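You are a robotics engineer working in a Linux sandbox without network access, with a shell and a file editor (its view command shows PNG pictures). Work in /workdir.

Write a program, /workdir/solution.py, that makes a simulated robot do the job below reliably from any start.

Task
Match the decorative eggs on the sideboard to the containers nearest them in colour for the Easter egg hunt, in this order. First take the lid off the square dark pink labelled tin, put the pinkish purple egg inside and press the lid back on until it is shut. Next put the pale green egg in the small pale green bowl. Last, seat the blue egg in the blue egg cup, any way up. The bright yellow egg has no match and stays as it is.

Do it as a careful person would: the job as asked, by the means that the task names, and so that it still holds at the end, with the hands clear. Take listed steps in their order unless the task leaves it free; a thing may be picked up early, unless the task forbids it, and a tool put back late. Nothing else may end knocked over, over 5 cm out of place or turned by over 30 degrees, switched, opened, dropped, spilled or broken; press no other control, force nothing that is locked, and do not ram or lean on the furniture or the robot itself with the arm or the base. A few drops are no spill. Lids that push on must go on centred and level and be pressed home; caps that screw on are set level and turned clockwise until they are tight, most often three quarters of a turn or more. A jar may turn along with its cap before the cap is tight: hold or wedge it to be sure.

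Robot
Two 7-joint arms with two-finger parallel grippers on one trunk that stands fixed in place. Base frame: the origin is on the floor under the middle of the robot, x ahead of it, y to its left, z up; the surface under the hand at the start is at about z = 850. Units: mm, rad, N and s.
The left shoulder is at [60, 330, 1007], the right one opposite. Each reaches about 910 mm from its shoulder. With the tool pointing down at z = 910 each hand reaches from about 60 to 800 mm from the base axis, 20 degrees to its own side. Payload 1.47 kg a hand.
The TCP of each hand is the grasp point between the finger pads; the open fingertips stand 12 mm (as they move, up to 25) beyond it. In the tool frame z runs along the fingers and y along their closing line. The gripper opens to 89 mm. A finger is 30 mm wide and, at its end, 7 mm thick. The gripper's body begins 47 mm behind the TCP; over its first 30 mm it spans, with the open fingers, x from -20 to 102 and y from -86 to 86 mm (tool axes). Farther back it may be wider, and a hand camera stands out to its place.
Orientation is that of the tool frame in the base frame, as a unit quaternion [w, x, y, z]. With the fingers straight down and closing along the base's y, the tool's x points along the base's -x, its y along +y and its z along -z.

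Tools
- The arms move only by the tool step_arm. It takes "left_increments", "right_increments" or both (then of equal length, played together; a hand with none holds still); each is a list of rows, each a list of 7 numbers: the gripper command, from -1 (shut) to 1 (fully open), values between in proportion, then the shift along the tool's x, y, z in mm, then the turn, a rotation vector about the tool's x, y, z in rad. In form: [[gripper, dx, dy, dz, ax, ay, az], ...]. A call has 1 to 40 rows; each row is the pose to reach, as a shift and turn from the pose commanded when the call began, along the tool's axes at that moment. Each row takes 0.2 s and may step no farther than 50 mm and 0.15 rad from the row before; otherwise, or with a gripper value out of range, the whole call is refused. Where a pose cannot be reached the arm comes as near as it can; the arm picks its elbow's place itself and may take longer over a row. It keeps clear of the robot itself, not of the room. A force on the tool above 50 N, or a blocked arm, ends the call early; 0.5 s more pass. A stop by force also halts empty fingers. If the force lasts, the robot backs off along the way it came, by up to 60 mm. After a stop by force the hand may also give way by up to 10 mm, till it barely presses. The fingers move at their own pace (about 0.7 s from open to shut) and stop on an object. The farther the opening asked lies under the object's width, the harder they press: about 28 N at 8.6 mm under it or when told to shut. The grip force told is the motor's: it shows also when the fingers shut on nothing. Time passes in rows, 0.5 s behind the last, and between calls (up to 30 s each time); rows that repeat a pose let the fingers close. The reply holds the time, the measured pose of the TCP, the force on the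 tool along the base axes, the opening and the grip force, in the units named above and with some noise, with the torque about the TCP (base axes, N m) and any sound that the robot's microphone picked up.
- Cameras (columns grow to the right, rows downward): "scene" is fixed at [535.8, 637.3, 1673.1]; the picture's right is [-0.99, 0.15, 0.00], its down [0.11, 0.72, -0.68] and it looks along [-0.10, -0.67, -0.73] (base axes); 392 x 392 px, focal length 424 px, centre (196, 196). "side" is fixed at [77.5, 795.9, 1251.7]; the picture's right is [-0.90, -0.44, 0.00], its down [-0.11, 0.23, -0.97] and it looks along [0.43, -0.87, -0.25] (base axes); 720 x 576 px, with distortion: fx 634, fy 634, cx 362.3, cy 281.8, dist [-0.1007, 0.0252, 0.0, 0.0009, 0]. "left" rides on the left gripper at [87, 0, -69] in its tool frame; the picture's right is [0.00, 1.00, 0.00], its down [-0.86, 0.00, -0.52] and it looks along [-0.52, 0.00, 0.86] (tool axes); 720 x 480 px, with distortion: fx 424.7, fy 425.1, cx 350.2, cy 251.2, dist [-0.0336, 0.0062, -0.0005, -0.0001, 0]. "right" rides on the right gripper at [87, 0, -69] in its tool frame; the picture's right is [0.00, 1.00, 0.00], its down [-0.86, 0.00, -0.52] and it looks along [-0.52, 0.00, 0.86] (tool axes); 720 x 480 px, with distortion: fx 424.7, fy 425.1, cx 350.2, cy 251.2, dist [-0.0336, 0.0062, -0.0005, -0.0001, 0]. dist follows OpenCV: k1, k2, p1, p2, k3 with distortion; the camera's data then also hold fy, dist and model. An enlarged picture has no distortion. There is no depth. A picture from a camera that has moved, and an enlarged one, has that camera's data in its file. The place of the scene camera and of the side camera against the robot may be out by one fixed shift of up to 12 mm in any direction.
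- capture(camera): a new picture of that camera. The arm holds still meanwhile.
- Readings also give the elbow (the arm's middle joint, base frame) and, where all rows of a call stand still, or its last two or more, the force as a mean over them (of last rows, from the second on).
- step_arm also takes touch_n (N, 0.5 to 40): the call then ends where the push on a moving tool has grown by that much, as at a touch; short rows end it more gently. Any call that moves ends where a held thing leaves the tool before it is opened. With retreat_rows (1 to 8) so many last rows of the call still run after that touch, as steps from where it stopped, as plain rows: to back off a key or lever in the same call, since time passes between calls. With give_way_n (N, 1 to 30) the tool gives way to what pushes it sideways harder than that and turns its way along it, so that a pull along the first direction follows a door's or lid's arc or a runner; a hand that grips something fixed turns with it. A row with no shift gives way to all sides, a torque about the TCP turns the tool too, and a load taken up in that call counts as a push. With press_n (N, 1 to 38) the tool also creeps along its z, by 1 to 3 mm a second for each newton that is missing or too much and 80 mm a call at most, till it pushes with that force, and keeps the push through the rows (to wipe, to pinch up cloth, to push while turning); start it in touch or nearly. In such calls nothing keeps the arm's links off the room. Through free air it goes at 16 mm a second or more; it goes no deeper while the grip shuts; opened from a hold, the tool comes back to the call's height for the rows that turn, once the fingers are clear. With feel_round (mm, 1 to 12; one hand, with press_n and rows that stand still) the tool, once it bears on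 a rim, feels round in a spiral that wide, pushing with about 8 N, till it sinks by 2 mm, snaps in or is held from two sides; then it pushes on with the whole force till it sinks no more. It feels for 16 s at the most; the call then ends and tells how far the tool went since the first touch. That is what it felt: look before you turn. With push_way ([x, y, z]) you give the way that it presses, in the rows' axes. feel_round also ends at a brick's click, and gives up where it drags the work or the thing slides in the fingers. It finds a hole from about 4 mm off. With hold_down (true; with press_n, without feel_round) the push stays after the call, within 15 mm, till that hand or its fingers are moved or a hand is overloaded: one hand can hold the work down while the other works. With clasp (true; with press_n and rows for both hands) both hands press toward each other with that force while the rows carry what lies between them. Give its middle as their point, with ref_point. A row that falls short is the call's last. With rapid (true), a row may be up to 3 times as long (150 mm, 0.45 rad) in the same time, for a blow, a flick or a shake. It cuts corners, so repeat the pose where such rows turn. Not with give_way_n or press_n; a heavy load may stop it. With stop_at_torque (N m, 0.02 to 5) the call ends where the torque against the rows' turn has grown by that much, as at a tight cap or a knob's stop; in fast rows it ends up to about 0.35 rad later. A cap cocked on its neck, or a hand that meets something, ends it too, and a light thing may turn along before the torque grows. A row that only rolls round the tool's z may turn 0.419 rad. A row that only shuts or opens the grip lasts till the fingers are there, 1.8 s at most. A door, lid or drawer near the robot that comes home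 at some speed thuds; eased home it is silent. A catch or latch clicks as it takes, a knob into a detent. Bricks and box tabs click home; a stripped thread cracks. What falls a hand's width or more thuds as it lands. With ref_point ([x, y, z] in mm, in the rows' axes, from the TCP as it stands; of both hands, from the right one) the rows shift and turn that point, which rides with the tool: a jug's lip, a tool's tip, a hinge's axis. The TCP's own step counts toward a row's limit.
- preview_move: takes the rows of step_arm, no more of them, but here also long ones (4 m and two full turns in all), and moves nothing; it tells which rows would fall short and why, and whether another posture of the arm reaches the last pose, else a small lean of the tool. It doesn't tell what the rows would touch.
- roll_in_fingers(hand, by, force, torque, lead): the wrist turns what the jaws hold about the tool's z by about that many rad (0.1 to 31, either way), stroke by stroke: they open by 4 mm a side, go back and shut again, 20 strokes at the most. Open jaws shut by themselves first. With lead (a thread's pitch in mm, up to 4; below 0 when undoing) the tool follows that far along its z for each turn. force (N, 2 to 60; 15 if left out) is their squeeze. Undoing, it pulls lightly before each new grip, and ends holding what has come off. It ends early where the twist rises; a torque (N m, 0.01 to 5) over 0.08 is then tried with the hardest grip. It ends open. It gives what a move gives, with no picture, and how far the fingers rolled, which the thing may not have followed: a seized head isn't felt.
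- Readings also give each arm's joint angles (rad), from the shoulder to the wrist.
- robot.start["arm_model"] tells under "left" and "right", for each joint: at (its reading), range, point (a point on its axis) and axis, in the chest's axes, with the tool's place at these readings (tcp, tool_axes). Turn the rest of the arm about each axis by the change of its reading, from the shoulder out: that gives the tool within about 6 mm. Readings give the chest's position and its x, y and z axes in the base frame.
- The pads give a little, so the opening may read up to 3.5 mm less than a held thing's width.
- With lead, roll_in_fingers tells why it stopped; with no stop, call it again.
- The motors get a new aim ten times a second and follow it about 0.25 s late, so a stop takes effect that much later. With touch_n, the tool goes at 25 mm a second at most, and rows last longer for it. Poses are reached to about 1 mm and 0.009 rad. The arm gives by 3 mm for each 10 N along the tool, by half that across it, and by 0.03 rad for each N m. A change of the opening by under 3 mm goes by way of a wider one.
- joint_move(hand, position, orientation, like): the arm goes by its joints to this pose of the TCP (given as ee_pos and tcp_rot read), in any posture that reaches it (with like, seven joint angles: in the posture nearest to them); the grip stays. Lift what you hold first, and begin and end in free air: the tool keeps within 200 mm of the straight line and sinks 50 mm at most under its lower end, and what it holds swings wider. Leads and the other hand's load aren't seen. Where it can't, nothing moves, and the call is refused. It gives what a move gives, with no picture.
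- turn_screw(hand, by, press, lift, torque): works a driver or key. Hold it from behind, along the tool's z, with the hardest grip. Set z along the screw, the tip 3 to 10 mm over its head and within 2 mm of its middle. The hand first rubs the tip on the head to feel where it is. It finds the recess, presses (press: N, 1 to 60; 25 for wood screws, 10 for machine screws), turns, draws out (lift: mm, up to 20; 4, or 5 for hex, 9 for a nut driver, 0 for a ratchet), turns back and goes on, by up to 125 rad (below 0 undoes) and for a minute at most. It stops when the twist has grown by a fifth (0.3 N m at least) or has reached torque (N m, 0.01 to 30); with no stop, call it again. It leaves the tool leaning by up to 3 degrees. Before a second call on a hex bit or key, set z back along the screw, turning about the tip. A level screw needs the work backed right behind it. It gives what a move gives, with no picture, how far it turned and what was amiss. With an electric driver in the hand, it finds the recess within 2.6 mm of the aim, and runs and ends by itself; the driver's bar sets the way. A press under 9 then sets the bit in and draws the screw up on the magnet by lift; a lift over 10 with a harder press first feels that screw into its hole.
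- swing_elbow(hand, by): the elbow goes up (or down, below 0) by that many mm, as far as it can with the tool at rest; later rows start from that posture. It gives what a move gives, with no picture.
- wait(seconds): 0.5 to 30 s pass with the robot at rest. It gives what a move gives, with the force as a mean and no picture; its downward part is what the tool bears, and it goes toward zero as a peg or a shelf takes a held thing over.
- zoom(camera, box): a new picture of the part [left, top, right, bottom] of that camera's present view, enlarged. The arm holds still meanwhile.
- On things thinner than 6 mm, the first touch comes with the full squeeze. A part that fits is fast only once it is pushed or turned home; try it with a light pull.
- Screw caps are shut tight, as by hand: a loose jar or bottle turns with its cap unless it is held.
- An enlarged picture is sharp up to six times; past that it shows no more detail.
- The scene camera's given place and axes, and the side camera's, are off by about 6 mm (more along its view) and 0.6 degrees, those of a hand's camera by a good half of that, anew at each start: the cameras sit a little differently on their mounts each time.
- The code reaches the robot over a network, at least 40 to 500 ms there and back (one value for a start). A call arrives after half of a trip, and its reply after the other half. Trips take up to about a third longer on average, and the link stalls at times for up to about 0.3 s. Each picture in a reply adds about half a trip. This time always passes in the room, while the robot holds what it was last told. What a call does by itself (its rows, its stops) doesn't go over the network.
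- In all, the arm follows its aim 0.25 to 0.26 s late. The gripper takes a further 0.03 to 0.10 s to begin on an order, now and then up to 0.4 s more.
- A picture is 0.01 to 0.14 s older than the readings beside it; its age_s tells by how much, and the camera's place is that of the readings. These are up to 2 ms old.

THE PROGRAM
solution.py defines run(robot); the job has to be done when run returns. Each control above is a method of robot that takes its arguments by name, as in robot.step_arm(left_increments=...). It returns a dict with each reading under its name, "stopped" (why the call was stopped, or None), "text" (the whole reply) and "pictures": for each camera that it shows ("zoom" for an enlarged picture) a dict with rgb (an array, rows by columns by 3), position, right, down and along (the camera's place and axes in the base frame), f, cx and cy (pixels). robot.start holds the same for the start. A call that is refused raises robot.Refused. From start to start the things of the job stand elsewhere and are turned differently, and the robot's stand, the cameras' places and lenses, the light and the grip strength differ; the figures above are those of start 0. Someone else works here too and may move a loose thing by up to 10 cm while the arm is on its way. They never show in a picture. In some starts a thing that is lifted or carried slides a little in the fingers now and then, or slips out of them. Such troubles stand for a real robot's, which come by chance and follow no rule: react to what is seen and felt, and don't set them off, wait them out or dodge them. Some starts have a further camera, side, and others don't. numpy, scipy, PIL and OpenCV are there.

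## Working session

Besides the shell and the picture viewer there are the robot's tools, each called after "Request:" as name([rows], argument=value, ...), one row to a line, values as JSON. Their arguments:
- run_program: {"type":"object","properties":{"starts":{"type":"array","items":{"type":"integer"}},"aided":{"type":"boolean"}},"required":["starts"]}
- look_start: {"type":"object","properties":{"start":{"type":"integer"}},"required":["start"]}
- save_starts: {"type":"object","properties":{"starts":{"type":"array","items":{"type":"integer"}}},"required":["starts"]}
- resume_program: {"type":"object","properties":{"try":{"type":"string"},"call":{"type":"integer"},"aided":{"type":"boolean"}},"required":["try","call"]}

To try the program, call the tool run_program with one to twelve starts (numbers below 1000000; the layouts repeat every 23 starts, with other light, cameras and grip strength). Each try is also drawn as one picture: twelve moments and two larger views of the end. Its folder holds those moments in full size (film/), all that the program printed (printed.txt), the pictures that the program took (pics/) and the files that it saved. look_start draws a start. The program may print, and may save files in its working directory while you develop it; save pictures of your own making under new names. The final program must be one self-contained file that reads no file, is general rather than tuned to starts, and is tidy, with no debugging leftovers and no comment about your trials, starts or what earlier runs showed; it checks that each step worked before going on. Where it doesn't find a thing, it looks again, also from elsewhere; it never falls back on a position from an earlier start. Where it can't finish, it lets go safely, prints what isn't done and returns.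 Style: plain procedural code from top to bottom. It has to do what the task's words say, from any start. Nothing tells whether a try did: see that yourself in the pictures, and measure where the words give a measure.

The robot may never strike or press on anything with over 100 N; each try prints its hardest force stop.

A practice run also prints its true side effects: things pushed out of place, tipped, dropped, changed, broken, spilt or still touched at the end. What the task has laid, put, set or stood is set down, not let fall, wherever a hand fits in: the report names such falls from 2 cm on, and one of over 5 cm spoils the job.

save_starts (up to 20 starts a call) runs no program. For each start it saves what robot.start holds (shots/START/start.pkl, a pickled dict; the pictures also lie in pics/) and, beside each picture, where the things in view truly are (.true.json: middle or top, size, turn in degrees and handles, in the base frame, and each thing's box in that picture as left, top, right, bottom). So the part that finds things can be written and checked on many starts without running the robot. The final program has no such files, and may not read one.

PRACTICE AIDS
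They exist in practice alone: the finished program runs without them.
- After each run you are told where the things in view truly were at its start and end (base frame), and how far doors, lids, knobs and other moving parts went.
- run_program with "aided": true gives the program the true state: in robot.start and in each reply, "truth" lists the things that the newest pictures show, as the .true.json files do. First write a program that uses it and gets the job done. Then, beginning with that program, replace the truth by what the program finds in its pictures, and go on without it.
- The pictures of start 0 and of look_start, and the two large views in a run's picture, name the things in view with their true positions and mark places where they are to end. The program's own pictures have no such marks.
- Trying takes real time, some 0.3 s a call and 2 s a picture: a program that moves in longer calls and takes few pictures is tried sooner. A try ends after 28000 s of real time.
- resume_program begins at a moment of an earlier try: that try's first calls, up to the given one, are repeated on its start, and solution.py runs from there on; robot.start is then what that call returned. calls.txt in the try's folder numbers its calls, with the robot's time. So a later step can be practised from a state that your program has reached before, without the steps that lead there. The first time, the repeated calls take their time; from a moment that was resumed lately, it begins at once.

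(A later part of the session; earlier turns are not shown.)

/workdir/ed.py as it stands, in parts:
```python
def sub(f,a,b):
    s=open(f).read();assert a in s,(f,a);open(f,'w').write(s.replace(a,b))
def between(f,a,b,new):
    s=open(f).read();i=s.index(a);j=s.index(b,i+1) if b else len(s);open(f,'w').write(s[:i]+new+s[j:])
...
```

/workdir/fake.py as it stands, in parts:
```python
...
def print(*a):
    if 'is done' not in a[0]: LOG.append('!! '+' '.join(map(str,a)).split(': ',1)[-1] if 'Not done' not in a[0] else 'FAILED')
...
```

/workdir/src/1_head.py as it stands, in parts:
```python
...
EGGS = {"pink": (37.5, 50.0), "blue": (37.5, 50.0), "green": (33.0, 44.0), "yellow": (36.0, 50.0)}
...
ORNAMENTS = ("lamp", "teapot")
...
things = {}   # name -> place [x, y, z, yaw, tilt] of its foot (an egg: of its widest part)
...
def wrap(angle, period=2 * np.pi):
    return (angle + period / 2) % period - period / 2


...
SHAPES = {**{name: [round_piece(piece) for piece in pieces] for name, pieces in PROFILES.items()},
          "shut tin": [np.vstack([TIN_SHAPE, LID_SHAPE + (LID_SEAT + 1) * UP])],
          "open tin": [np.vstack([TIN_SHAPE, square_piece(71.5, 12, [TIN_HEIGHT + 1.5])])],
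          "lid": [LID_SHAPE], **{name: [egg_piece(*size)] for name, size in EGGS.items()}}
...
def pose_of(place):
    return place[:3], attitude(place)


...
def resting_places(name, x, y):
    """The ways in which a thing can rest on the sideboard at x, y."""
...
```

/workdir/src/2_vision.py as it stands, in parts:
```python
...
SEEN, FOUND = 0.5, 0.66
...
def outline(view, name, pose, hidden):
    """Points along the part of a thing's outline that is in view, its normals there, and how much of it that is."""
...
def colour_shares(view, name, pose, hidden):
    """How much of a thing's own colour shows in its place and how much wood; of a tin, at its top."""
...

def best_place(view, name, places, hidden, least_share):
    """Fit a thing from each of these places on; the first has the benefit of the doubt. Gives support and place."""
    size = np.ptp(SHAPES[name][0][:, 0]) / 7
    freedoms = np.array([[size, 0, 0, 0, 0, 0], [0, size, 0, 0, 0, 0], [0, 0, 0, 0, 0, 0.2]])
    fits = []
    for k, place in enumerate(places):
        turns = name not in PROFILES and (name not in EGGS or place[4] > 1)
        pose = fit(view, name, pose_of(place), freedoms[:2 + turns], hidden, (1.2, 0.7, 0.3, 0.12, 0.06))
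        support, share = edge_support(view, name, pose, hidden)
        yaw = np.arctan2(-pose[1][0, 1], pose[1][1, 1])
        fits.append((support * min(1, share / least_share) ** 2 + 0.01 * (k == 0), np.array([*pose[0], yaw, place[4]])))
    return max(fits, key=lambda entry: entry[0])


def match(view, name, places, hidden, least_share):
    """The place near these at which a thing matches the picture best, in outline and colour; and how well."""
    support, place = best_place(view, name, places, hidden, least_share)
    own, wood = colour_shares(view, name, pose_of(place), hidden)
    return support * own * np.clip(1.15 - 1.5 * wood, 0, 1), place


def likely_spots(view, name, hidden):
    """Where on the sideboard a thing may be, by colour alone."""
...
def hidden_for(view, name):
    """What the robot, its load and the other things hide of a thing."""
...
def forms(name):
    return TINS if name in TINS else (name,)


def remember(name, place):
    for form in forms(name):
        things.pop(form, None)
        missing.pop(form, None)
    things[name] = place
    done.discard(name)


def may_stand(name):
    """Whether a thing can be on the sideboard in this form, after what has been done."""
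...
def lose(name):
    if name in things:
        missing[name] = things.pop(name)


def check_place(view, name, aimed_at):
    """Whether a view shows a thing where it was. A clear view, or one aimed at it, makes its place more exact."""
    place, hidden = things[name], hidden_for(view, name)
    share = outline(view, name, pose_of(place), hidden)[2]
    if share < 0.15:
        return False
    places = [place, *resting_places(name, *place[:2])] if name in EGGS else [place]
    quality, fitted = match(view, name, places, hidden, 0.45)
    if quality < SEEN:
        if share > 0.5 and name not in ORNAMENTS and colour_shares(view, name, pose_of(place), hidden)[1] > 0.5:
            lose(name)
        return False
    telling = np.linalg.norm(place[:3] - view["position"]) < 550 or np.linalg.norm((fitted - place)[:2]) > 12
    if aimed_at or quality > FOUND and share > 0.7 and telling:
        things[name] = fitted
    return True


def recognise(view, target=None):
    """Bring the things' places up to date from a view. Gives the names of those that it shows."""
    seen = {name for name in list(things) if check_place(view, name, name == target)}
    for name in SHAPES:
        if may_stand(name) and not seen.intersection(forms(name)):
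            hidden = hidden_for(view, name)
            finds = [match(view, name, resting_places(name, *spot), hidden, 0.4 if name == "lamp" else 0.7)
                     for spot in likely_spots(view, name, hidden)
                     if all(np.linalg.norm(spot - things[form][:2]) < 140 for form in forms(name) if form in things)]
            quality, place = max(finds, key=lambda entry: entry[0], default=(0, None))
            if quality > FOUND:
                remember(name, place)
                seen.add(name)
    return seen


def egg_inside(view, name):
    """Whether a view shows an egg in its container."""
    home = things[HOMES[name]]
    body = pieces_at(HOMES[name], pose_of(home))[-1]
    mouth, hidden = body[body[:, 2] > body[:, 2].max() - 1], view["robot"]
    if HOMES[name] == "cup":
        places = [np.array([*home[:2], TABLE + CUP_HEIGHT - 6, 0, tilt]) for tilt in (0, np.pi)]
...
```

```bash
cd /workdir && sed -n 330,600p src/4_task.py; cat src/7_chaos.py src/8_log.py; cat ed.py
```

```text
def make_room(name):
    """Shift the tin a little, so that a hand gets at an egg beside it."""
    require("shut tin")
    tin, moves = things["shut tin"], []
    for move in [TIN_SHIFT * heading(k * np.pi / 6) for k in range(12)]:
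        things["shut tin"] = tin + np.append(move, [0, 0])
        middle = things["shut tin"][:3] + 15 * UP
        room = min(*(distance_to(other, things[other], middle) for other in things if other != "shut tin"),
                   link["wall"] - middle[0], middle[0] - link["wall"] + TABLE_DEPTH)
        if room > 62:
            moves += [(worth, *move) for worth in within_reach(name)]
    things["shut tin"] = tin
    if not moves:
        raise NoWay(f"there is no room for a hand at the {title(name)}")
    hand = grip_lid("shut tin", LID_SEAT)
    shift(hand, 5 * UP, pace=2)
    shift(hand, np.array(max(moves)[1:]), pace=5)
    shift(hand, -8 * UP, pace=1.5, touch=8)
    set_fingers(hand, OPEN)
    things["shut tin"] = tin + np.append(max(moves)[1:], [0, 0])
    position, rotation = tool_pose(hand)
    arms[hand]["way out"] = [(position + 65 * UP, rotation)]
    withdraw(hand)
    look(hand)
    overview()


def pick_egg(name, *sequel):
    width, length = EGGS[name]
    hand, end = approach(HANDS, name, lambda place: egg_grips(name, place), width + 24, *sequel)
    glide(hand, (arms[hand]["aim"][0] + end[0]) / 2, end[1])
    if glide(hand, *end, touch=3):
        raise Trouble(f"a finger met something at the {title(name)}")
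    grasp(hand, name, width - 5, length + 3)
    take_up(hand, name, things.pop(name))


def set_egg_in(name):
    """Lower a held egg into its container and let it go. Gives the view from above afterwards."""
    def releases(place):
        return egg_releases(name, arms[hand]["hold"], home, place)

    hand, home = holder(name), HOMES[name]
    end = approach((hand,), home, releases, EGGS[name][0])[1]
    rise = 25 * (UP if home == "cup" else -end[1][:, 2])
    if glide(hand, end[0] + rise, end[1], touch=3):
        raise Trouble(f"the {title(name)} met the rim of the {title(home)}")
    arms[hand]["way out"].append(arms[hand]["aim"])
    look(hand, home)
    option = nearest_option(releases(things[home]), end) if home in things else None
    if not option:
        raise Trouble(f"the {title(home)} or the {title(name)} has moved")
    if home == "cup":
        end = option[1]
        glide(hand, end[0] + rise, end[1])
    if glide(hand, end[0] - 6 * UP * (home == "bowl"), end[1], pace=4, touch=2):
        if tool_pose(hand)[0][2] > end[0][2] + 10:
            raise Trouble(f"the {title(name)} met the rim of the {title(home)}")
        shift(hand, UP)
    set_fingers(hand, arms[hand]["opening"] + (5 if home == "open tin" else 10))
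    withdraw(hand)
    return look(hand)


def seen_at_home(name):
    """Look into an egg's container from above, from two sides if need be."""
    for side in (0, np.pi):
        require(HOMES[name])
        view = inspect(things[HOMES[name]][:3] + 40 * UP, 260, side + np.arange(6) * np.pi / 6)
        if view and HOMES[name] in view["seen"] and name not in things and egg_inside(view, name):
            return True
    return False


def move_egg(name):
    """Pick an egg up, set it in its container and see that it is there."""
    def releases_after(hand, option, _):
        hold = held_like(option[1], pose_of(things[name]))
        return rank(hand, egg_releases(name, hold, home, things[home]), EGGS[name][0], (home, "table"))

    home = HOMES[name]
    if name in done:
        return
    if not holder(name):
        if name not in things and seen_at_home(name):
            done.add(name)
            overview()
            return
        require(home, name)
        if not within_reach(name):
            make_room(name)
        try:
            pick_egg(name, home, releases_after)
        except NoWay:
            # No one grip does for both the egg and its container: change the grip on the sideboard.
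            pick_egg(name)
            lay_down(holder(name))
            pick_egg(name, home, releases_after)
    view = set_egg_in(name)
    if name in things or not (home in things and egg_inside(view, name) or seen_at_home(name)):
        search([name])
        if name in things:
            raise Trouble(f"the {title(name)} did not stay in the {title(home)}")
        print(f"The {title(name)} was let go in the {title(home)}; it does not show there, nor anywhere else.")
    done.add(name)
    overview()


def set_lid_on():
    """Pick the lid up, and tap lightly till it slips over the tin's rim. Gives the hand."""
    def releases_after(hand, option, _):
        options = lid_releases(held_like(option[1], pose_of(things["lid"])), things["open tin"])
        return rank(hand, options, LID_WIDTH, ("open tin",))

    if not holder("lid"):
        take_up(grip_lid("lid", 0, "open tin", releases_after), "lid", things.pop("lid"))
    hand = holder("lid")
    seated, rotation = approach((hand,), "open tin", lambda tin: lid_releases(arms[hand]["hold"], tin), LID_WIDTH)[1]
    arms[hand]["way out"].append((seated + 30 * UP, rotation))
    rim = TIN_HEIGHT - LID_SEAT + 1   # where the lid meets the rim; higher once it has slid in the fingers
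    for along, across, twist in TAPS:
        position = seated + along * np.cross(UP, rotation[:, 1]) + across * rotation[:, 1]
        glide(hand, position + (rim + 5) * UP, turn(twist * UP) @ rotation, pace=10)
        shift(hand, -16 * UP, pace=3, touch=3)
        height = tool_pose(hand)[0][2] - seated[2]
        if height < rim - 8:
            arms[hand]["load"] = None
            remember("shut tin", things["open tin"])
            return hand
        rim = np.clip(height, rim, 26)
    raise NoWay("the lid does not go over the rim")


def press_lid(hand):
    """Press the lid home by its sides, or else with shut fingers on its top. Gives whether it is fast."""
    shift(hand, -12 * UP, pace=2, touch=16)
    if lid_is_fast(hand):
        return True
    shift(hand, -12 * UP, pace=2, touch=3)
    rotation, seat = arms[hand]["aim"][1], things["shut tin"][:3] + LID_SEAT * UP
    over = seat - fingertip(0) * rotation[:, 2] * [1, 1, 0] + (LID_HEIGHT + 20 - finger_drop(rotation, 0)) * UP
    set_fingers(hand, OPEN)
    glide(hand, over, rotation)
    set_fingers(hand, 0)
    shift(hand, -35 * UP, pace=2, touch=25)
    glide(hand, over, rotation)
    set_fingers(hand, OPEN)
    close_on_lid(hand, seat + lid_grip_height(rotation) * UP, rotation)
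    return lid_is_fast(hand)


def shut_tin():
    """Set the lid on the tin and press it home; a lid that is found on the tin is tried with a light pull."""
    if "lid" in done:
        return
    search(["open tin"])
    if "shut tin" in things:
        hand = grip_lid("shut tin", LID_SEAT)
        fast = lid_is_fast(hand)
    else:
        hand = set_lid_on()
        fast = press_lid(hand)
    if not fast:
        keep_lid(hand)
        raise NoWay("the lid is not shut")
    set_fingers(hand, OPEN)
    withdraw(hand)
    look(hand)
    overview()
    require("shut tin")
    done.add("lid")


def prepare(robot):
    """Set up the models of the arms."""
    for store in (things, missing, done, link):
        store.clear()
    link.update({"robot": robot, "readings": robot.start, "lid pulled": False})
    for hand in HANDS:
        model = {key: np.array(value, float) for key, value in robot.start["arm_model"][hand].items()}
        model["chest"] = np.array(robot.start["chest position"], float)
        chain = np.vstack([model["point"][:1], model["point"], model["tcp"]])
        model["sense"] = np.sign(((chain[2:] - chain[:-2]) * model["axis"]).sum(1))
        arms[hand] = {"model": model, "opening": robot.start[hand + "_gripper_width"], "command": 1.0,
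                      "load": None, "aim": tool_pose(hand), "way out": []}


def calibrate(pictures):
    """Learn the hand cameras' mounts and colours, the wall and the things. Gives whether the pictures were clear."""
    qualities = []
    for hand in HANDS:
        mount, quality = fit_mount(pictures[hand], arms[hand]["opening"])
        arms[hand].update(mount=mount, cast=colour_cast(pictures[hand]["rgb"]))
        qualities.append(quality)
    views = [make_view(hand, pictures[hand]) for hand in HANDS[::-1]]
    link["wall"] = find_wall(views)
    if min(qualities) < 0.35 or not link["wall"]:
        return False
    for view in views:
        recognise(view)
    return True


def survey():
    """Find the sideboard and all that stands on it; where a picture is unclear, from farther back."""
    pictures = link["robot"].start["pictures"]
    for _ in range(ATTEMPTS):
        if calibrate(pictures):
            overview()
            search([name for name in SHAPES if name != "lid"])
            return
        for hand in HANDS:
            shift(hand, np.array([-30, 15 * SIDES[hand], 0]))
        pictures = {hand: link["robot"].capture(camera=hand)["pictures"][hand] for hand in HANDS}
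    raise Trouble("the sideboard does not show clearly")


def back_off(let_go):
    """After trouble the hands let go of what they have not lifted, or of everything, and go back the way they came."""
    for hand in sorted(HANDS, key=lambda each: tool_pose(each)[0][2]):
        if arms[hand]["way out"] and not arms[hand]["load"]:
            set_fingers(hand, min(OPEN, link["readings"][hand + "_gripper_width"] + 12))
        withdraw(hand)
    link["robot"].wait(seconds=3)
    for hand in HANDS:
        if let_go and arms[hand]["load"]:
            lay_down(hand)
    overview()


def do_job():
    """Take the steps in their order; after trouble, back off and go on with the first that isn't done."""
    steps = [open_tin, lambda: move_egg("pink"), shut_tin, lambda: move_egg("green"), lambda: move_egg("blue")]
    failures, number, trouble = [0] * len(steps), 0, None
    while done != set(GOALS) and max(failures) < ATTEMPTS:
        try:
            if trouble:
                back_off(isinstance(trouble, NoWay))
            for number, action in enumerate(steps):
                action()
        except (Trouble, link["robot"].Refused) as fresh:
            print(f"Trouble: {fresh}.")
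            trouble = fresh
        failures[number] += 1
    if done != set(GOALS):
        back_off(True)


def run(robot):
    prepare(robot)
    try:
        survey()
        do_job()
    except (Trouble, robot.Refused) as trouble:
        print(f"Trouble: {trouble}.")
    left = [words for goal, words in GOALS.items() if goal not in done]
    print("Not done: " + "; ".join(left) + "." if left else "The job is done.")


# ---- development only: stand-ins for a moved thing and for a slip
CH = {}
def prepare(robot, _f=prepare):
    _f(robot); g = np.random.default_rng(int(abs(robot.start['right_joint angles'][0] * 1e3 + robot.start['left_ee_pos'][2] * 10 + robot.start['pictures']['left']['f'] * 100)))
    CH.update(g=g, move=list(g.choice(['pink', 'blue', 'green', 'cup', 'bowl', 'shut tin', 'open tin', 'lid'], CHAOS_MOVES, replace=False)),
              slip=g.choice(CHAOS_SLIP) if CHAOS_SLIP else None, count=int(g.integers(1, 4)))
def approach(hands, name, *a, _f=approach):
    if name in CH['move'] and name in things:
        CH['move'].remove(name); g = CH['g']; r = BULK[name][0][0]
        for _ in range(200):
            p = things[name].copy(); p[:2] += g.uniform(30, 100) * heading(g.uniform(0, 7))[:2]; p[3] += g.uniform(-.5, .5)
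            if link['wall'] - 460 + r + 10 < p[0] < link['wall'] - r - 5 and all(distance_to(m, things[m], np.array([*p[:2], 865])) > r + 25 for m in things if m != name):
                print('CHAOS believed', name, p[:2] - things[name][:2]); things[name] = p; break
    return _f(hands, name, *a)
def hop(hand, goal, _f=hop):
    _f(hand, goal)
    if arms[hand]['load'] and arms[hand]['load'] == CH['slip']:
        CH['count'] -= 1
        if CH['count'] <= 0:
            print('CHAOS slip', CH['slip'], tool_pose(hand)[0]); CH['slip'] = None; c = arms[hand]['command']
            link['robot'].step_arm(**{hand + '_increments': [[min(1, c + .8), 0, 0, 0, 0, 0, 0]] * 3})
            step(hand, np.zeros((3, 6)), arms[hand]['aim'])


# ---- development only
import pickle, time, traceback, sys
np.set_printoptions(precision=1, suppress=True, linewidth=200)
LOGF = []
def say(*a):
    with open('log.txt', 'a') as f: _print(f"{link['readings']['clock']:6.1f}", *a, file=f)
_print = print
def print(*a): _print(f"[{link['readings']['clock']:.0f}]", *a); say('PRINT', *a)
def note(reply, hand, aim, _f=note):
    link['readings'] = reply
    ex = [l[:200].replace('the force on the tool changed by as much as was asked','touch') for l in reply['text'].split('\n') if not l.startswith(('left', 'right', 'clock', 'chest', 'stops so'))]
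    fr = sys._getframe(1)
    while fr.f_code.co_name in ('step', 'hop', 'glide', 'shift', 'travel', 'go_along'): fr = fr.f_back
    say(link['robot'].n, fr.f_code.co_name, hand[0], np.array(reply[hand + '_ee_pos']), 'e', np.array(reply[hand + '_ee_pos']) - aim[0], 'F', np.array(reply.get(hand + '_mean force', reply[hand + '_contact_force'])), 'w', reply[hand + '_gripper_width'], *ex)
    return _f(reply, hand, aim)
class Tap:
    def __init__(s, r): s.r = r; s.start = r.start; s.Refused = r.Refused; s.n = 0
    def __getattr__(s, n):
        def call(**k):
            try: rep = getattr(s.r, n)(**k)
            except s.Refused as e: say('REFUSED', n, str(e), k if n == 'joint_move' else '', posture(k['hand']).tolist() if 'hand' in k else ''); _print('refused', n, str(e)[:60]); raise
            s.n += 1; return rep
        return call
    def capture(s, camera):
        rep = s.r.capture(camera=camera); k = dict(rep['pictures'][camera]); s.n += 1
        k['png'] = cv2.imencode('.png', k.pop('rgb'))[1]
        LOGF.append(dict(hand=camera, pic=k, truth=rep.get('truth'), things={n: p.copy() for n, p in things.items()}, link={a: b for a, b in link.items() if a not in ('robot', 'readings')},
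                         readings={a: b for a, b in link['readings'].items() if a not in ('pictures', 'truth')},
                         arms={h: dict(arms[h]) for h in HANDS}, call=s.n))
        return rep
def look(hand, target=None, _f=look):
    old = {n: p.copy() for n, p in things.items()}; h0 = arms[hand].get('hold'); v = _f(hand, target); o = []
    LOGF[-1].update(after={n: p.copy() for n, p in things.items()}, seen=v['seen'], hold=arms[hand].get('hold'), why=sys._getframe(1).f_code.co_name, target=target)
    for n in SHAPES:
        if n in things and n not in old: o.append(f'NEW {n} {things[n][:2]}')
        elif n in old and n not in things: o.append(f'LOST {n}')
        elif n in v['seen']:
            d = np.linalg.norm((things[n] - old[n])[:2]); o.append(n[:4] + (f'{d:.0f}' if d < 12 else f' MOVED {d:.0f} to {things[n][:2]}'))
            if d >= 12 and n != 'teapot' or d > 25: _print(f"[{link['readings']['clock']:.0f}] moved", n, round(d))
    if arms[hand]['load']:
        h = arms[hand]['hold']; o.append(f"hold {h[0]} d {h[0] - h0[0]} {np.degrees(Rotation.from_matrix(h[1] @ h0[1].T).as_rotvec())}")
        if np.linalg.norm(h[0] - h0[0]) > 3 or abs(h[1] - h0[1]).max() > .1: _print(f"[{link['readings']['clock']:.0f}] slid", arms[hand]['load'], o[-1])
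    say('LOOK', len(LOGF) - 1, hand[0], LOGF[-1]['why'], *o)
    return v
def hop(hand, goal, _f=hop):
    _f(hand, goal)
    if abs(posture(hand) - goal).max() > .2: say('STRAYED', np.round(goal, 2).tolist(), posture(hand).round(2).tolist()); _print('strayed', round(abs(posture(hand) - goal).max(), 2))
def egg_inside(view, name, _f=egg_inside):
    r = _f(view, name); say('INSIDE', name, r)
    if not r: _print('not seen inside', name)
    return r
def run(robot, _f=run):
    try: _f(Tap(robot))
    finally:
        pickle.dump(LOGF, open('looks.pkl', 'wb')); print('cpu', round(time.process_time()), 'calls', link['robot'].n, 'taps', sum('set_lid_on' in l for l in open('log.txt')) // 2)
def sub(f,a,b):
    s=open(f).read();assert a in s,(f,a);open(f,'w').write(s.replace(a,b))
def between(f,a,b,new):
    s=open(f).read();i=s.index(a);j=s.index(b,i+1) if b else len(s);open(f,'w').write(s[:i]+new+s[j:])
H,V,M,T='src/1_head.py','src/2_vision.py','src/3_motion.py','src/4_task.py'
```

```bash
cd /workdir && cat vd.py x2.py x5.py t_replay.py t_load.py; ls runs | tail -50
```

```text
"""vision dev helpers"""
import pickle,sys,time,os,glob
exec(''.join(open('src/'+f).read() for f in('1_head.py','2_vision.py','3_motion.py','4_task.py')))
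from data import *
from mont import mont
np.set_printoptions(precision=2,suppress=True,linewidth=190)
def truth_things(s):
    L=layout(s);T={}
    for n in('lamp','teapot','bowl','cup'): T[n]=np.array([*L[n][:2],850,0,0.])
    T['shut tin']=np.array([*L['tin'][:2],850,np.radians(L['yaw']),0])
    for n in('pink','blue'): T[n]=np.array([L[n][0],L[n][1]-3.5,868,np.pi/2,np.pi/2])
    T['yellow']=np.array([*L['yellow'][:2],871.5,0,0])
    T['green']=np.array([*L['green'][:2],869,0,0]) if L['green'][2]>870 else np.array([*L['green'][:2],866,np.radians(L['green_yaw']-90),np.pi/2])
    return T,748+L['off'][0]
if os.path.exists('tt.pkl'): TT=pickle.load(open('tt.pkl','rb'))
else: TT=[truth_things(s) for s in range(23)];pickle.dump(TT,open('tt.pkl','wb'))
CA={};MO=pickle.load(open('mo.pkl','rb')) if os.path.exists('mo.pkl') else {}
def setup(s):
    s=s if s<100 else s%23;st=start(s);things.clear();missing.clear();link.clear();link.update({"readings":st,"lid pulled":False})
    for hand in HANDS:
        model={k:np.array(v,float) for k,v in st['arm_model'][hand].items()}
        model['chest']=np.array(st['chest position'],float)
        chain=np.vstack([model['point'][:1],model['point'],model['tcp']])
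        model['sense']=np.sign(((chain[2:]-chain[:-2])*model['axis']).sum(1))
        if (s,hand) not in MO: MO[s,hand]=fit_mount(st['pictures'][hand],88.6)[0]
        arms[hand]={'model':model,'opening':88.6,'command':1.,'load':None,'aim':tool_pose(hand),'mount':MO[s,hand],'cast':colour_cast(st['pictures'][hand]['rgb']),'way out':[]};CA[s,hand]=arms[hand]['cast']
    return st
def looks(run):
    s=int(run.split('start')[1]);L=pickle.load(open(f'runs/{run}/looks.pkl','rb'))
    for l in L: l['pic']['rgb']=cv2.imdecode(l['pic']['png'],1)
    return s,L
def enter(s,l):
    link.update(l['link']);link['readings']=l['readings'];link['lid pulled']='open tin' in l['things'] or l['link'].get('lid pulled',False)
    for h in HANDS:
        arms[h]=dict(l["arms"][h])
    things.clear();missing.clear();things.update({n:p.copy() for n,p in l['things'].items()})
def draw(im,view,pieces,col=(0,255,0),k=1,o=(0,0)):
    for p in pieces:
        if ((p-view['position'])@view['axes'][2]).min()<20: continue
        h=cv2.convexHull(project(view,p).astype(np.float32))[:,0]
        cv2.polylines(im,[np.round((((h-o)+.5)*k-.5)*16).astype(np.int32)],True,col,1,cv2.LINE_AA,4)
def bgr(view,g=.75): return (255*(view['rgb'][:,:,::-1]/255.)**g).astype(np.uint8).copy()
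exec(open('vd.py').read())
S={}
for run in sorted(os.listdir('runs')):
    if run[:3] not in('020','021'): continue
    s,L=looks(run);setup(s)
    for i,l in enumerate(L):
        h=l['hand'];n=l['arms'][h]['load']
        if n not in EGGS or l['why']!='take_up': continue
        enter(s,l);v=make_view(h,l['pic']);o,a=l['arms'][h]['hold'];row=[]
        for m in ([0,0,0],[0,0,-5],[0,0,-9],[5,0,0],[-5,0,0]):
            arms[h]['hold']=(o+m,a);refit_load(v);o2,a2=arms[h]['hold'];row.append([*(o2-o)[[0,2]],np.degrees(Rotation.from_matrix(a2@a.T).magnitude())])
        S.setdefault(n,[]).append(row)
for n in S:
    E=np.array(S[n]);print(n)
    for k in range(5): print('  med',np.median(E[:,k],0),'max',abs(E[:,k]).max(0), E[:,k,1].round())
exec(open('vd.py').read())
# per view: support of the best lying fit minus that of the standing fit
out=[]
for run in sys.argv[1:]:
    s,L=looks(run);setup(s);TR=TT[s%23][0];rec={}
    for i,l in enumerate(L):
        if 'after' not in l: continue
        ns=[n for n in ('pink','blue','green') if n in l['seen'] and n in l['after'] and np.linalg.norm((l['after'][n]-TR[n])[:2])<12]
        if not ns: continue
        enter(s,l);things.clear();things.update(l['after']);v=make_view(l['hand'],l['pic'])
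        for n in ns:
            hid=hidden_for(v,n);P=resting_places(n,*l['after'][n][:2]);sh=outline(v,n,pose_of(things[n]),hid)[2]
            if sh<.7 and n!=l.get('target'): continue
            a,pa=best_place(v,n,P[:1],hid,.45);b,pb=best_place(v,n,P[1:],hid,.45)
            rec.setdefault(n,[]).append(f"{100*(b-a+.01)*(1 if TR[n][4]>1 else -1):.0f}"+('T' if n==l.get('target') else '')+('!' if abs(l['after'][n][4]-TR[n][4])>1 else ''))
    print(run,' || '.join(n+' '+' '.join(rec[n]) for n in rec),flush=True)
exec(open('vd.py').read())
# replay a run's looks with the present code; errors of the map against the truth (lid: against the log's truth)
E={}
for run in sys.argv[1:]:
    s,L=looks(run);st=setup(s);TR=TT[s%23][0];link['wall']=L[0]['link']['wall']
    for h in HANDS[::-1]: recognise(make_view(h,st['pictures'][h]))
    mine={n:p.copy() for n,p in things.items()}
    for i,l in enumerate(L):
        if 'after' not in l: continue
        enter(s,l)
        for n in list(things):
            for f in forms(n):
                if f in mine: things[n]=mine[f]
        if l.get('hold') is not None: arms[l['hand']]['hold']=l['hold']
        v=make_view(l['hand'],l['pic']);tg=l.get('target')
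        if 'target' not in l and l['why'] in('approach','set_egg_in') and l['seen']: tg=min(l['seen'],key=lambda n:np.linalg.norm((l['after'][n][:3]-v['tool'][0])[:2]))
        old=set(things);seen=recognise(v,tg);mine={n:p.copy() for n,p in things.items()}
        if old-set(things): print(run,i,'lost',old-set(things))
        if set(things)!=set(l['after']): print(run,i,'differs',set(things)^set(l['after']))
        for n in things:
            if n=='lid':
                t=[t for t in l.get('truth') or [] if t['name']=='lid']
                if t and n in seen: E.setdefault(n+'*'*(n==tg),[]).append((np.linalg.norm(things[n][:2]-t[0]['centre'][:2]),run,i))
            else: E.setdefault(n+'*'*(n==tg),[]).append((np.linalg.norm((things[n]-TR['shut tin' if n in TINS else n])[:2]),run,i))
for n in sorted(E): print(n,len(E[n]),np.percentile([e[0] for e in E[n]],[50,90,99]),max(E[n]))
exec(open('vd.py').read())
# t_load.py RUN:idx ... : held thing before (green) and after (red) the refit with the present code
ims=[]
for a in sys.argv[1:]:
    run,i=a.split(':');s,L=looks(run);setup(s);l=L[int(i)];enter(s,l);h=l['hand'];n=arms[h]['load'];v=make_view(h,l['pic']);im=bgr(v);hid=v['robot']*(n=='lid')
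    draw(im,v,pieces_at(n,load_pose(v)));s0=edge_support(v,n,load_pose(v),hid)[0];h0=arms[h]['hold']
    refit_load(v);draw(im,v,pieces_at(n,load_pose(v)),(0,0,255));print(a,n,s0,edge_support(v,n,load_pose(v),hid)[0],arms[h]['hold'][0]-h0[0])
    ims.append(im[120:,140:580])
cv2.imwrite('view/one.jpg',np.hstack(ims),[1,92])
016_start12
016_start7
017_start1
017_start2
017_start7
018_start10
018_start3
018_start4
018_start5
018_start6
018_start7
018_start8
018_start9
019_start4
020_start4
020_start6
021_start11
021_start13
021_start14
021_start15
021_start16
021_start17
021_start18
021_start19
021_start20
021_start21
021_start22
021_start8
022_start100
022_start101
022_start102
022_start103
022_start104
022_start105
022_start106
022_start107
022_start108
022_start109
022_start11
022_start22
023_start11
023_start110
023_start111
023_start112
023_start113
023_start114
023_start115
023_start116
023_start117
023_start22
```

```bash
cd /workdir && cat > e1.py <<'EOF'
from ed import *
sub(V,'''def best_place(view, name, places, hidden, least_share):
    """Fit a thing from each of these places on; the first has the benefit of the doubt. Gives support and place."""
''','''def best_place(view, name, places, hidden, least_share, doubt):
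    """Fit a thing from each of these places on; the first has the benefit of the doubt. Gives support and place."""
''')
sub(V,'** 2 + 0.01 * (k == 0),','** 2 - doubt * (k > 0),')
sub(V,'''def match(view, name, places, hidden, least_share):''','''def match(view, name, places, hidden, least_share, doubt=0.0):''')
sub(V,'best_place(view, name, places, hidden, least_share)\n    own','best_place(view, name, places, hidden, least_share, doubt)\n    own')
between(V,'def check_place(','def egg_inside(','''def check_place(view, name, aimed_at):
    """How well a view shows a thing where it was. A clear view, or one aimed at it, makes its place more exact."""
    place, hidden = things[name], hidden_for(view, name)
    share = outline(view, name, pose_of(place), hidden)[2]
    if share < 0.15:
        return 0.0
    places = [place, *resting_places(name, *place[:2])] if name in EGGS else [place]
    quality, fitted = match(view, name, places, hidden, 0.45, 0.035)
    telling = np.linalg.norm(place[:3] - view["position"]) < 550 or np.linalg.norm((fitted - place)[:2]) > 12
    if quality < SEEN:
        if share > 0.5 and name not in ORNAMENTS and colour_shares(view, name, pose_of(place), hidden)[1] > 0.5:
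            lose(name)
    elif aimed_at or quality > FOUND and share > 0.7 and telling:
        things[name] = fitted
    return quality


def look_for(view, name):
    """Look for a thing anywhere in a view, or near its place if it has one. Gives whether it was found."""
    hidden = hidden_for(view, name)
    finds = [match(view, name, resting_places(name, *spot), hidden, 0.4 if name == "lamp" else 0.7)
             for spot in likely_spots(view, name, hidden)
             if all(np.linalg.norm(spot - things[form][:2]) < 140 for form in forms(name) if form in things)]
    quality, place = max(finds, key=lambda entry: entry[0], default=(0, None))
    if quality > FOUND:
        remember(name, place)
    return quality > FOUND


def recognise(view, target=None):
    """Bring the things' places up to date from a view. Gives the names of those that it shows."""
    qualities = {name: check_place(view, name, name == target) for name in list(things)}
    seen = {name for name in qualities if qualities[name] >= SEEN}
    for name in SHAPES:
        doubtful = name == target and qualities.get(name, 0) < FOUND and name in EGGS
        if may_stand(name) and (doubtful or not seen.intersection(forms(name))) and look_for(view, name):
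            seen.add(name)
    return seen


''')
EOF
python3 e1.py && python3 t_replay.py 023_start111 023_start117 022_start104 023_start114 2>&1 | tail -30
```

```text
023_start111 31 differs {'cup'}
023_start114 33 differs {'cup'}
blue 125 [1.07 2.66 3.34] (np.float64(3.472100568634067), '023_start117', 5)
blue* 6 [0.86 1.48 1.66] (np.float64(1.6816985983602228), '023_start111', 29)
bowl 153 [2.56 4.08 4.71] (np.float64(5.748935223319819), '023_start117', 40)
bowl* 9 [1.77 2.34 2.4 ] (np.float64(2.4080272878508584), '023_start111', 24)
cup 149 [0.98 2.28 2.28] (np.float64(2.278775011107941), '023_start117', 37)
cup* 10 [1.18 1.82 1.97] (np.float64(1.9875038365613695), '023_start117', 42)
green 89 [1.08 4.78 5.31] (np.float64(8.446388259471776), '023_start117', 6)
green* 5 [0.54 4.36 4.44] (np.float64(4.4506680325387284), '023_start117', 30)
lamp 162 [2.15 2.96 2.97] (np.float64(2.9708294813407616), '022_start104', 16)
lid 17 [0.59 1.04 1.29] (np.float64(1.2879173859819681), '022_start104', 11)
lid* 6 [0.57 1.07 1.27] (np.float64(1.296562802728986), '022_start104', 14)
open tin 49 [1.41 3.29 3.34] (np.float64(3.3804858659825747), '023_start114', 11)
open tin* 13 [1.42 2.8  3.38] (np.float64(3.449448044357732), '023_start114', 9)
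pink 33 [1.43 7.4  8.17] (np.float64(8.434404131231513), '023_start117', 4)
pink* 5 [1.1  1.47 1.63] (np.float64(1.6490470637696852), '023_start111', 7)
shut tin 95 [ 1.5  35.61 35.61] (np.float64(35.61230447363086), '023_start117', 46)
shut tin* 5 [1.14 3.04 3.9 ] (np.float64(3.999028264415257), '023_start117', 26)
teapot 162 [4.73 5.96 7.08] (np.float64(7.078777368420029), '023_start117', 4)
yellow 162 [1.57 2.69 4.07] (np.float64(4.539035412599703), '023_start117', 6)
```

```bash
cd /workdir && python3 - <<'EOF'
from ed import *
sub('t_replay.py',"        for n in things:\n            if n=='lid':","        if tg in EGGS and tg in things and abs(things[tg][4]-TR[tg][4])>1: print(run,i,'CLASS',tg,things[tg],TR[tg])\n        if tg in EGGS and tg in things and TR[tg][4]>1 and abs(wrap(things[tg][3]-TR[tg][3]))>.25: print(run,i,'YAW',tg,things[tg],TR[tg])\n        for n in things:\n            if n=='lid':")
EOF
(timeout 560 python3 t_replay.py $(ls runs | grep -E '^021') > /tmp/r1.txt 2>&1 &) ; timeout 560 python3 t_replay.py $(ls runs | grep -E '^022') > /tmp/r2.txt 2>&1; sleep 5; cat /tmp/r1.txt /tmp/r2.txt
```

```text
021_start11 37 differs {'open tin', 'shut tin'}
021_start11 38 lost {'open tin'}
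021_start22 14 differs {'lamp'}
021_start8 10 differs {'lamp'}
blue 325 [1.49 3.26 4.02] (np.float64(4.022920492998203), '021_start14', 26)
blue* 11 [2.51 3.83 4.88] (np.float64(4.993613757612743), '021_start14', 27)
bowl 373 [2.33 5.76 7.03] (np.float64(7.428697095219144), '021_start14', 27)
bowl* 35 [1.67 2.45 4.17] (np.float64(4.807776335551223), '021_start8', 30)
cup 383 [1.12 2.1  2.61] (np.float64(2.6060545775059225), '021_start18', 8)
cup* 25 [0.65 1.53 2.01] (np.float64(2.0095396322282246), '021_start14', 31)
green 248 [1.23 2.97 4.02] (np.float64(4.015629484466709), '021_start14', 8)
green* 11 [0.56 1.25 1.45] (np.float64(1.4726766528064172), '021_start14', 20)
lamp 397 [2.62 3.58 6.68] (np.float64(6.6831722497637385), '021_start11', 45)
lamp* 2 [5.35 6.42 6.66] (np.float64(6.6831722497637385), '021_start11', 36)
lid 37 [1.17 1.96 2.21] (np.float64(2.246914151482685), '021_start16', 11)
lid* 13 [1.17 1.62 1.65] (np.float64(1.6492810242653746), '021_start11', 20)
open tin 129 [1.48 2.34 3.04] (np.float64(3.041417981288543), '021_start17', 5)
open tin* 50 [1.37 2.33 2.76] (np.float64(2.7875760402598124), '021_start8', 9)
pink 84 [1.62 3.   3.03] (np.float64(3.0306966931842445), '021_start18', 4)
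pink* 12 [1.   1.84 1.99] (np.float64(2.010650911841595), '021_start21', 7)
shut tin 215 [2.06 3.54 4.43] (np.float64(5.166508577659093), '021_start21', 1)
shut tin* 14 [1.33 2.54 4.18] (np.float64(4.429324993220091), '021_start15', 30)
teapot 408 [4.03 6.24 7.27] (np.float64(7.27112411105209), '021_start13', 33)
yellow 408 [2.17 4.55 8.47] (np.float64(8.468778557650316), '021_start21', 33)
blue 330 [1.07 3.2  3.37] (np.float64(3.3707870155743245), '022_start100', 21)
blue* 12 [2.09 2.75 3.02] (np.float64(3.0473805416153232), '022_start106', 27)
bowl 390 [2.33 4.41 6.14] (np.float64(6.135542597161839), '022_start106', 21)
bowl* 24 [1.55 2.07 2.61] (np.float64(2.7587399536256587), '022_start11', 22)
cup 390 [0.92 2.57 3.56] (np.float64(3.559038553781009), '022_start102', 8)
cup* 24 [0.65 1.18 1.53] (np.float64(1.6187687697284776), '022_start103', 29)
green 246 [1.08 2.62 4.22] (np.float64(4.223576107963191), '022_start106', 10)
green* 12 [0.61 0.94 1.06] (np.float64(1.0770681778695608), '022_start106', 20)
lamp 414 [2.36 5.49 8.43] (np.float64(8.42588707469785), '022_start102', 33)
lid 39 [0.8  1.38 1.62] (np.float64(1.6949544439033515), '022_start102', 13)
lid* 13 [0.82 1.29 1.86] (np.float64(1.9330974971582606), '022_start106', 14)
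open tin 137 [1.37 2.75 3.53] (np.float64(3.5310496385040526), '022_start109', 5)
open tin* 37 [1.42 2.25 4.25] (np.float64(4.991242496645344), '022_start22', 22)
pink 84 [1.77 2.73 3.01] (np.float64(3.010257693942653), '022_start106', 6)
pink* 12 [1.15 1.55 1.81] (np.float64(1.8436130324622835), '022_start11', 7)
shut tin 228 [2.26 4.62 4.79] (np.float64(6.030243237086024), '022_start102', 1)
shut tin* 12 [0.65 1.6  2.15] (np.float64(2.2088318807621747), '022_start109', 2)
teapot 414 [5.6  6.18 7.27] (np.float64(7.27112411105209), '022_start105', 33)
yellow 414 [1.81 3.25 4.17] (np.float64(8.442175496026678), '022_start102', 1)
```

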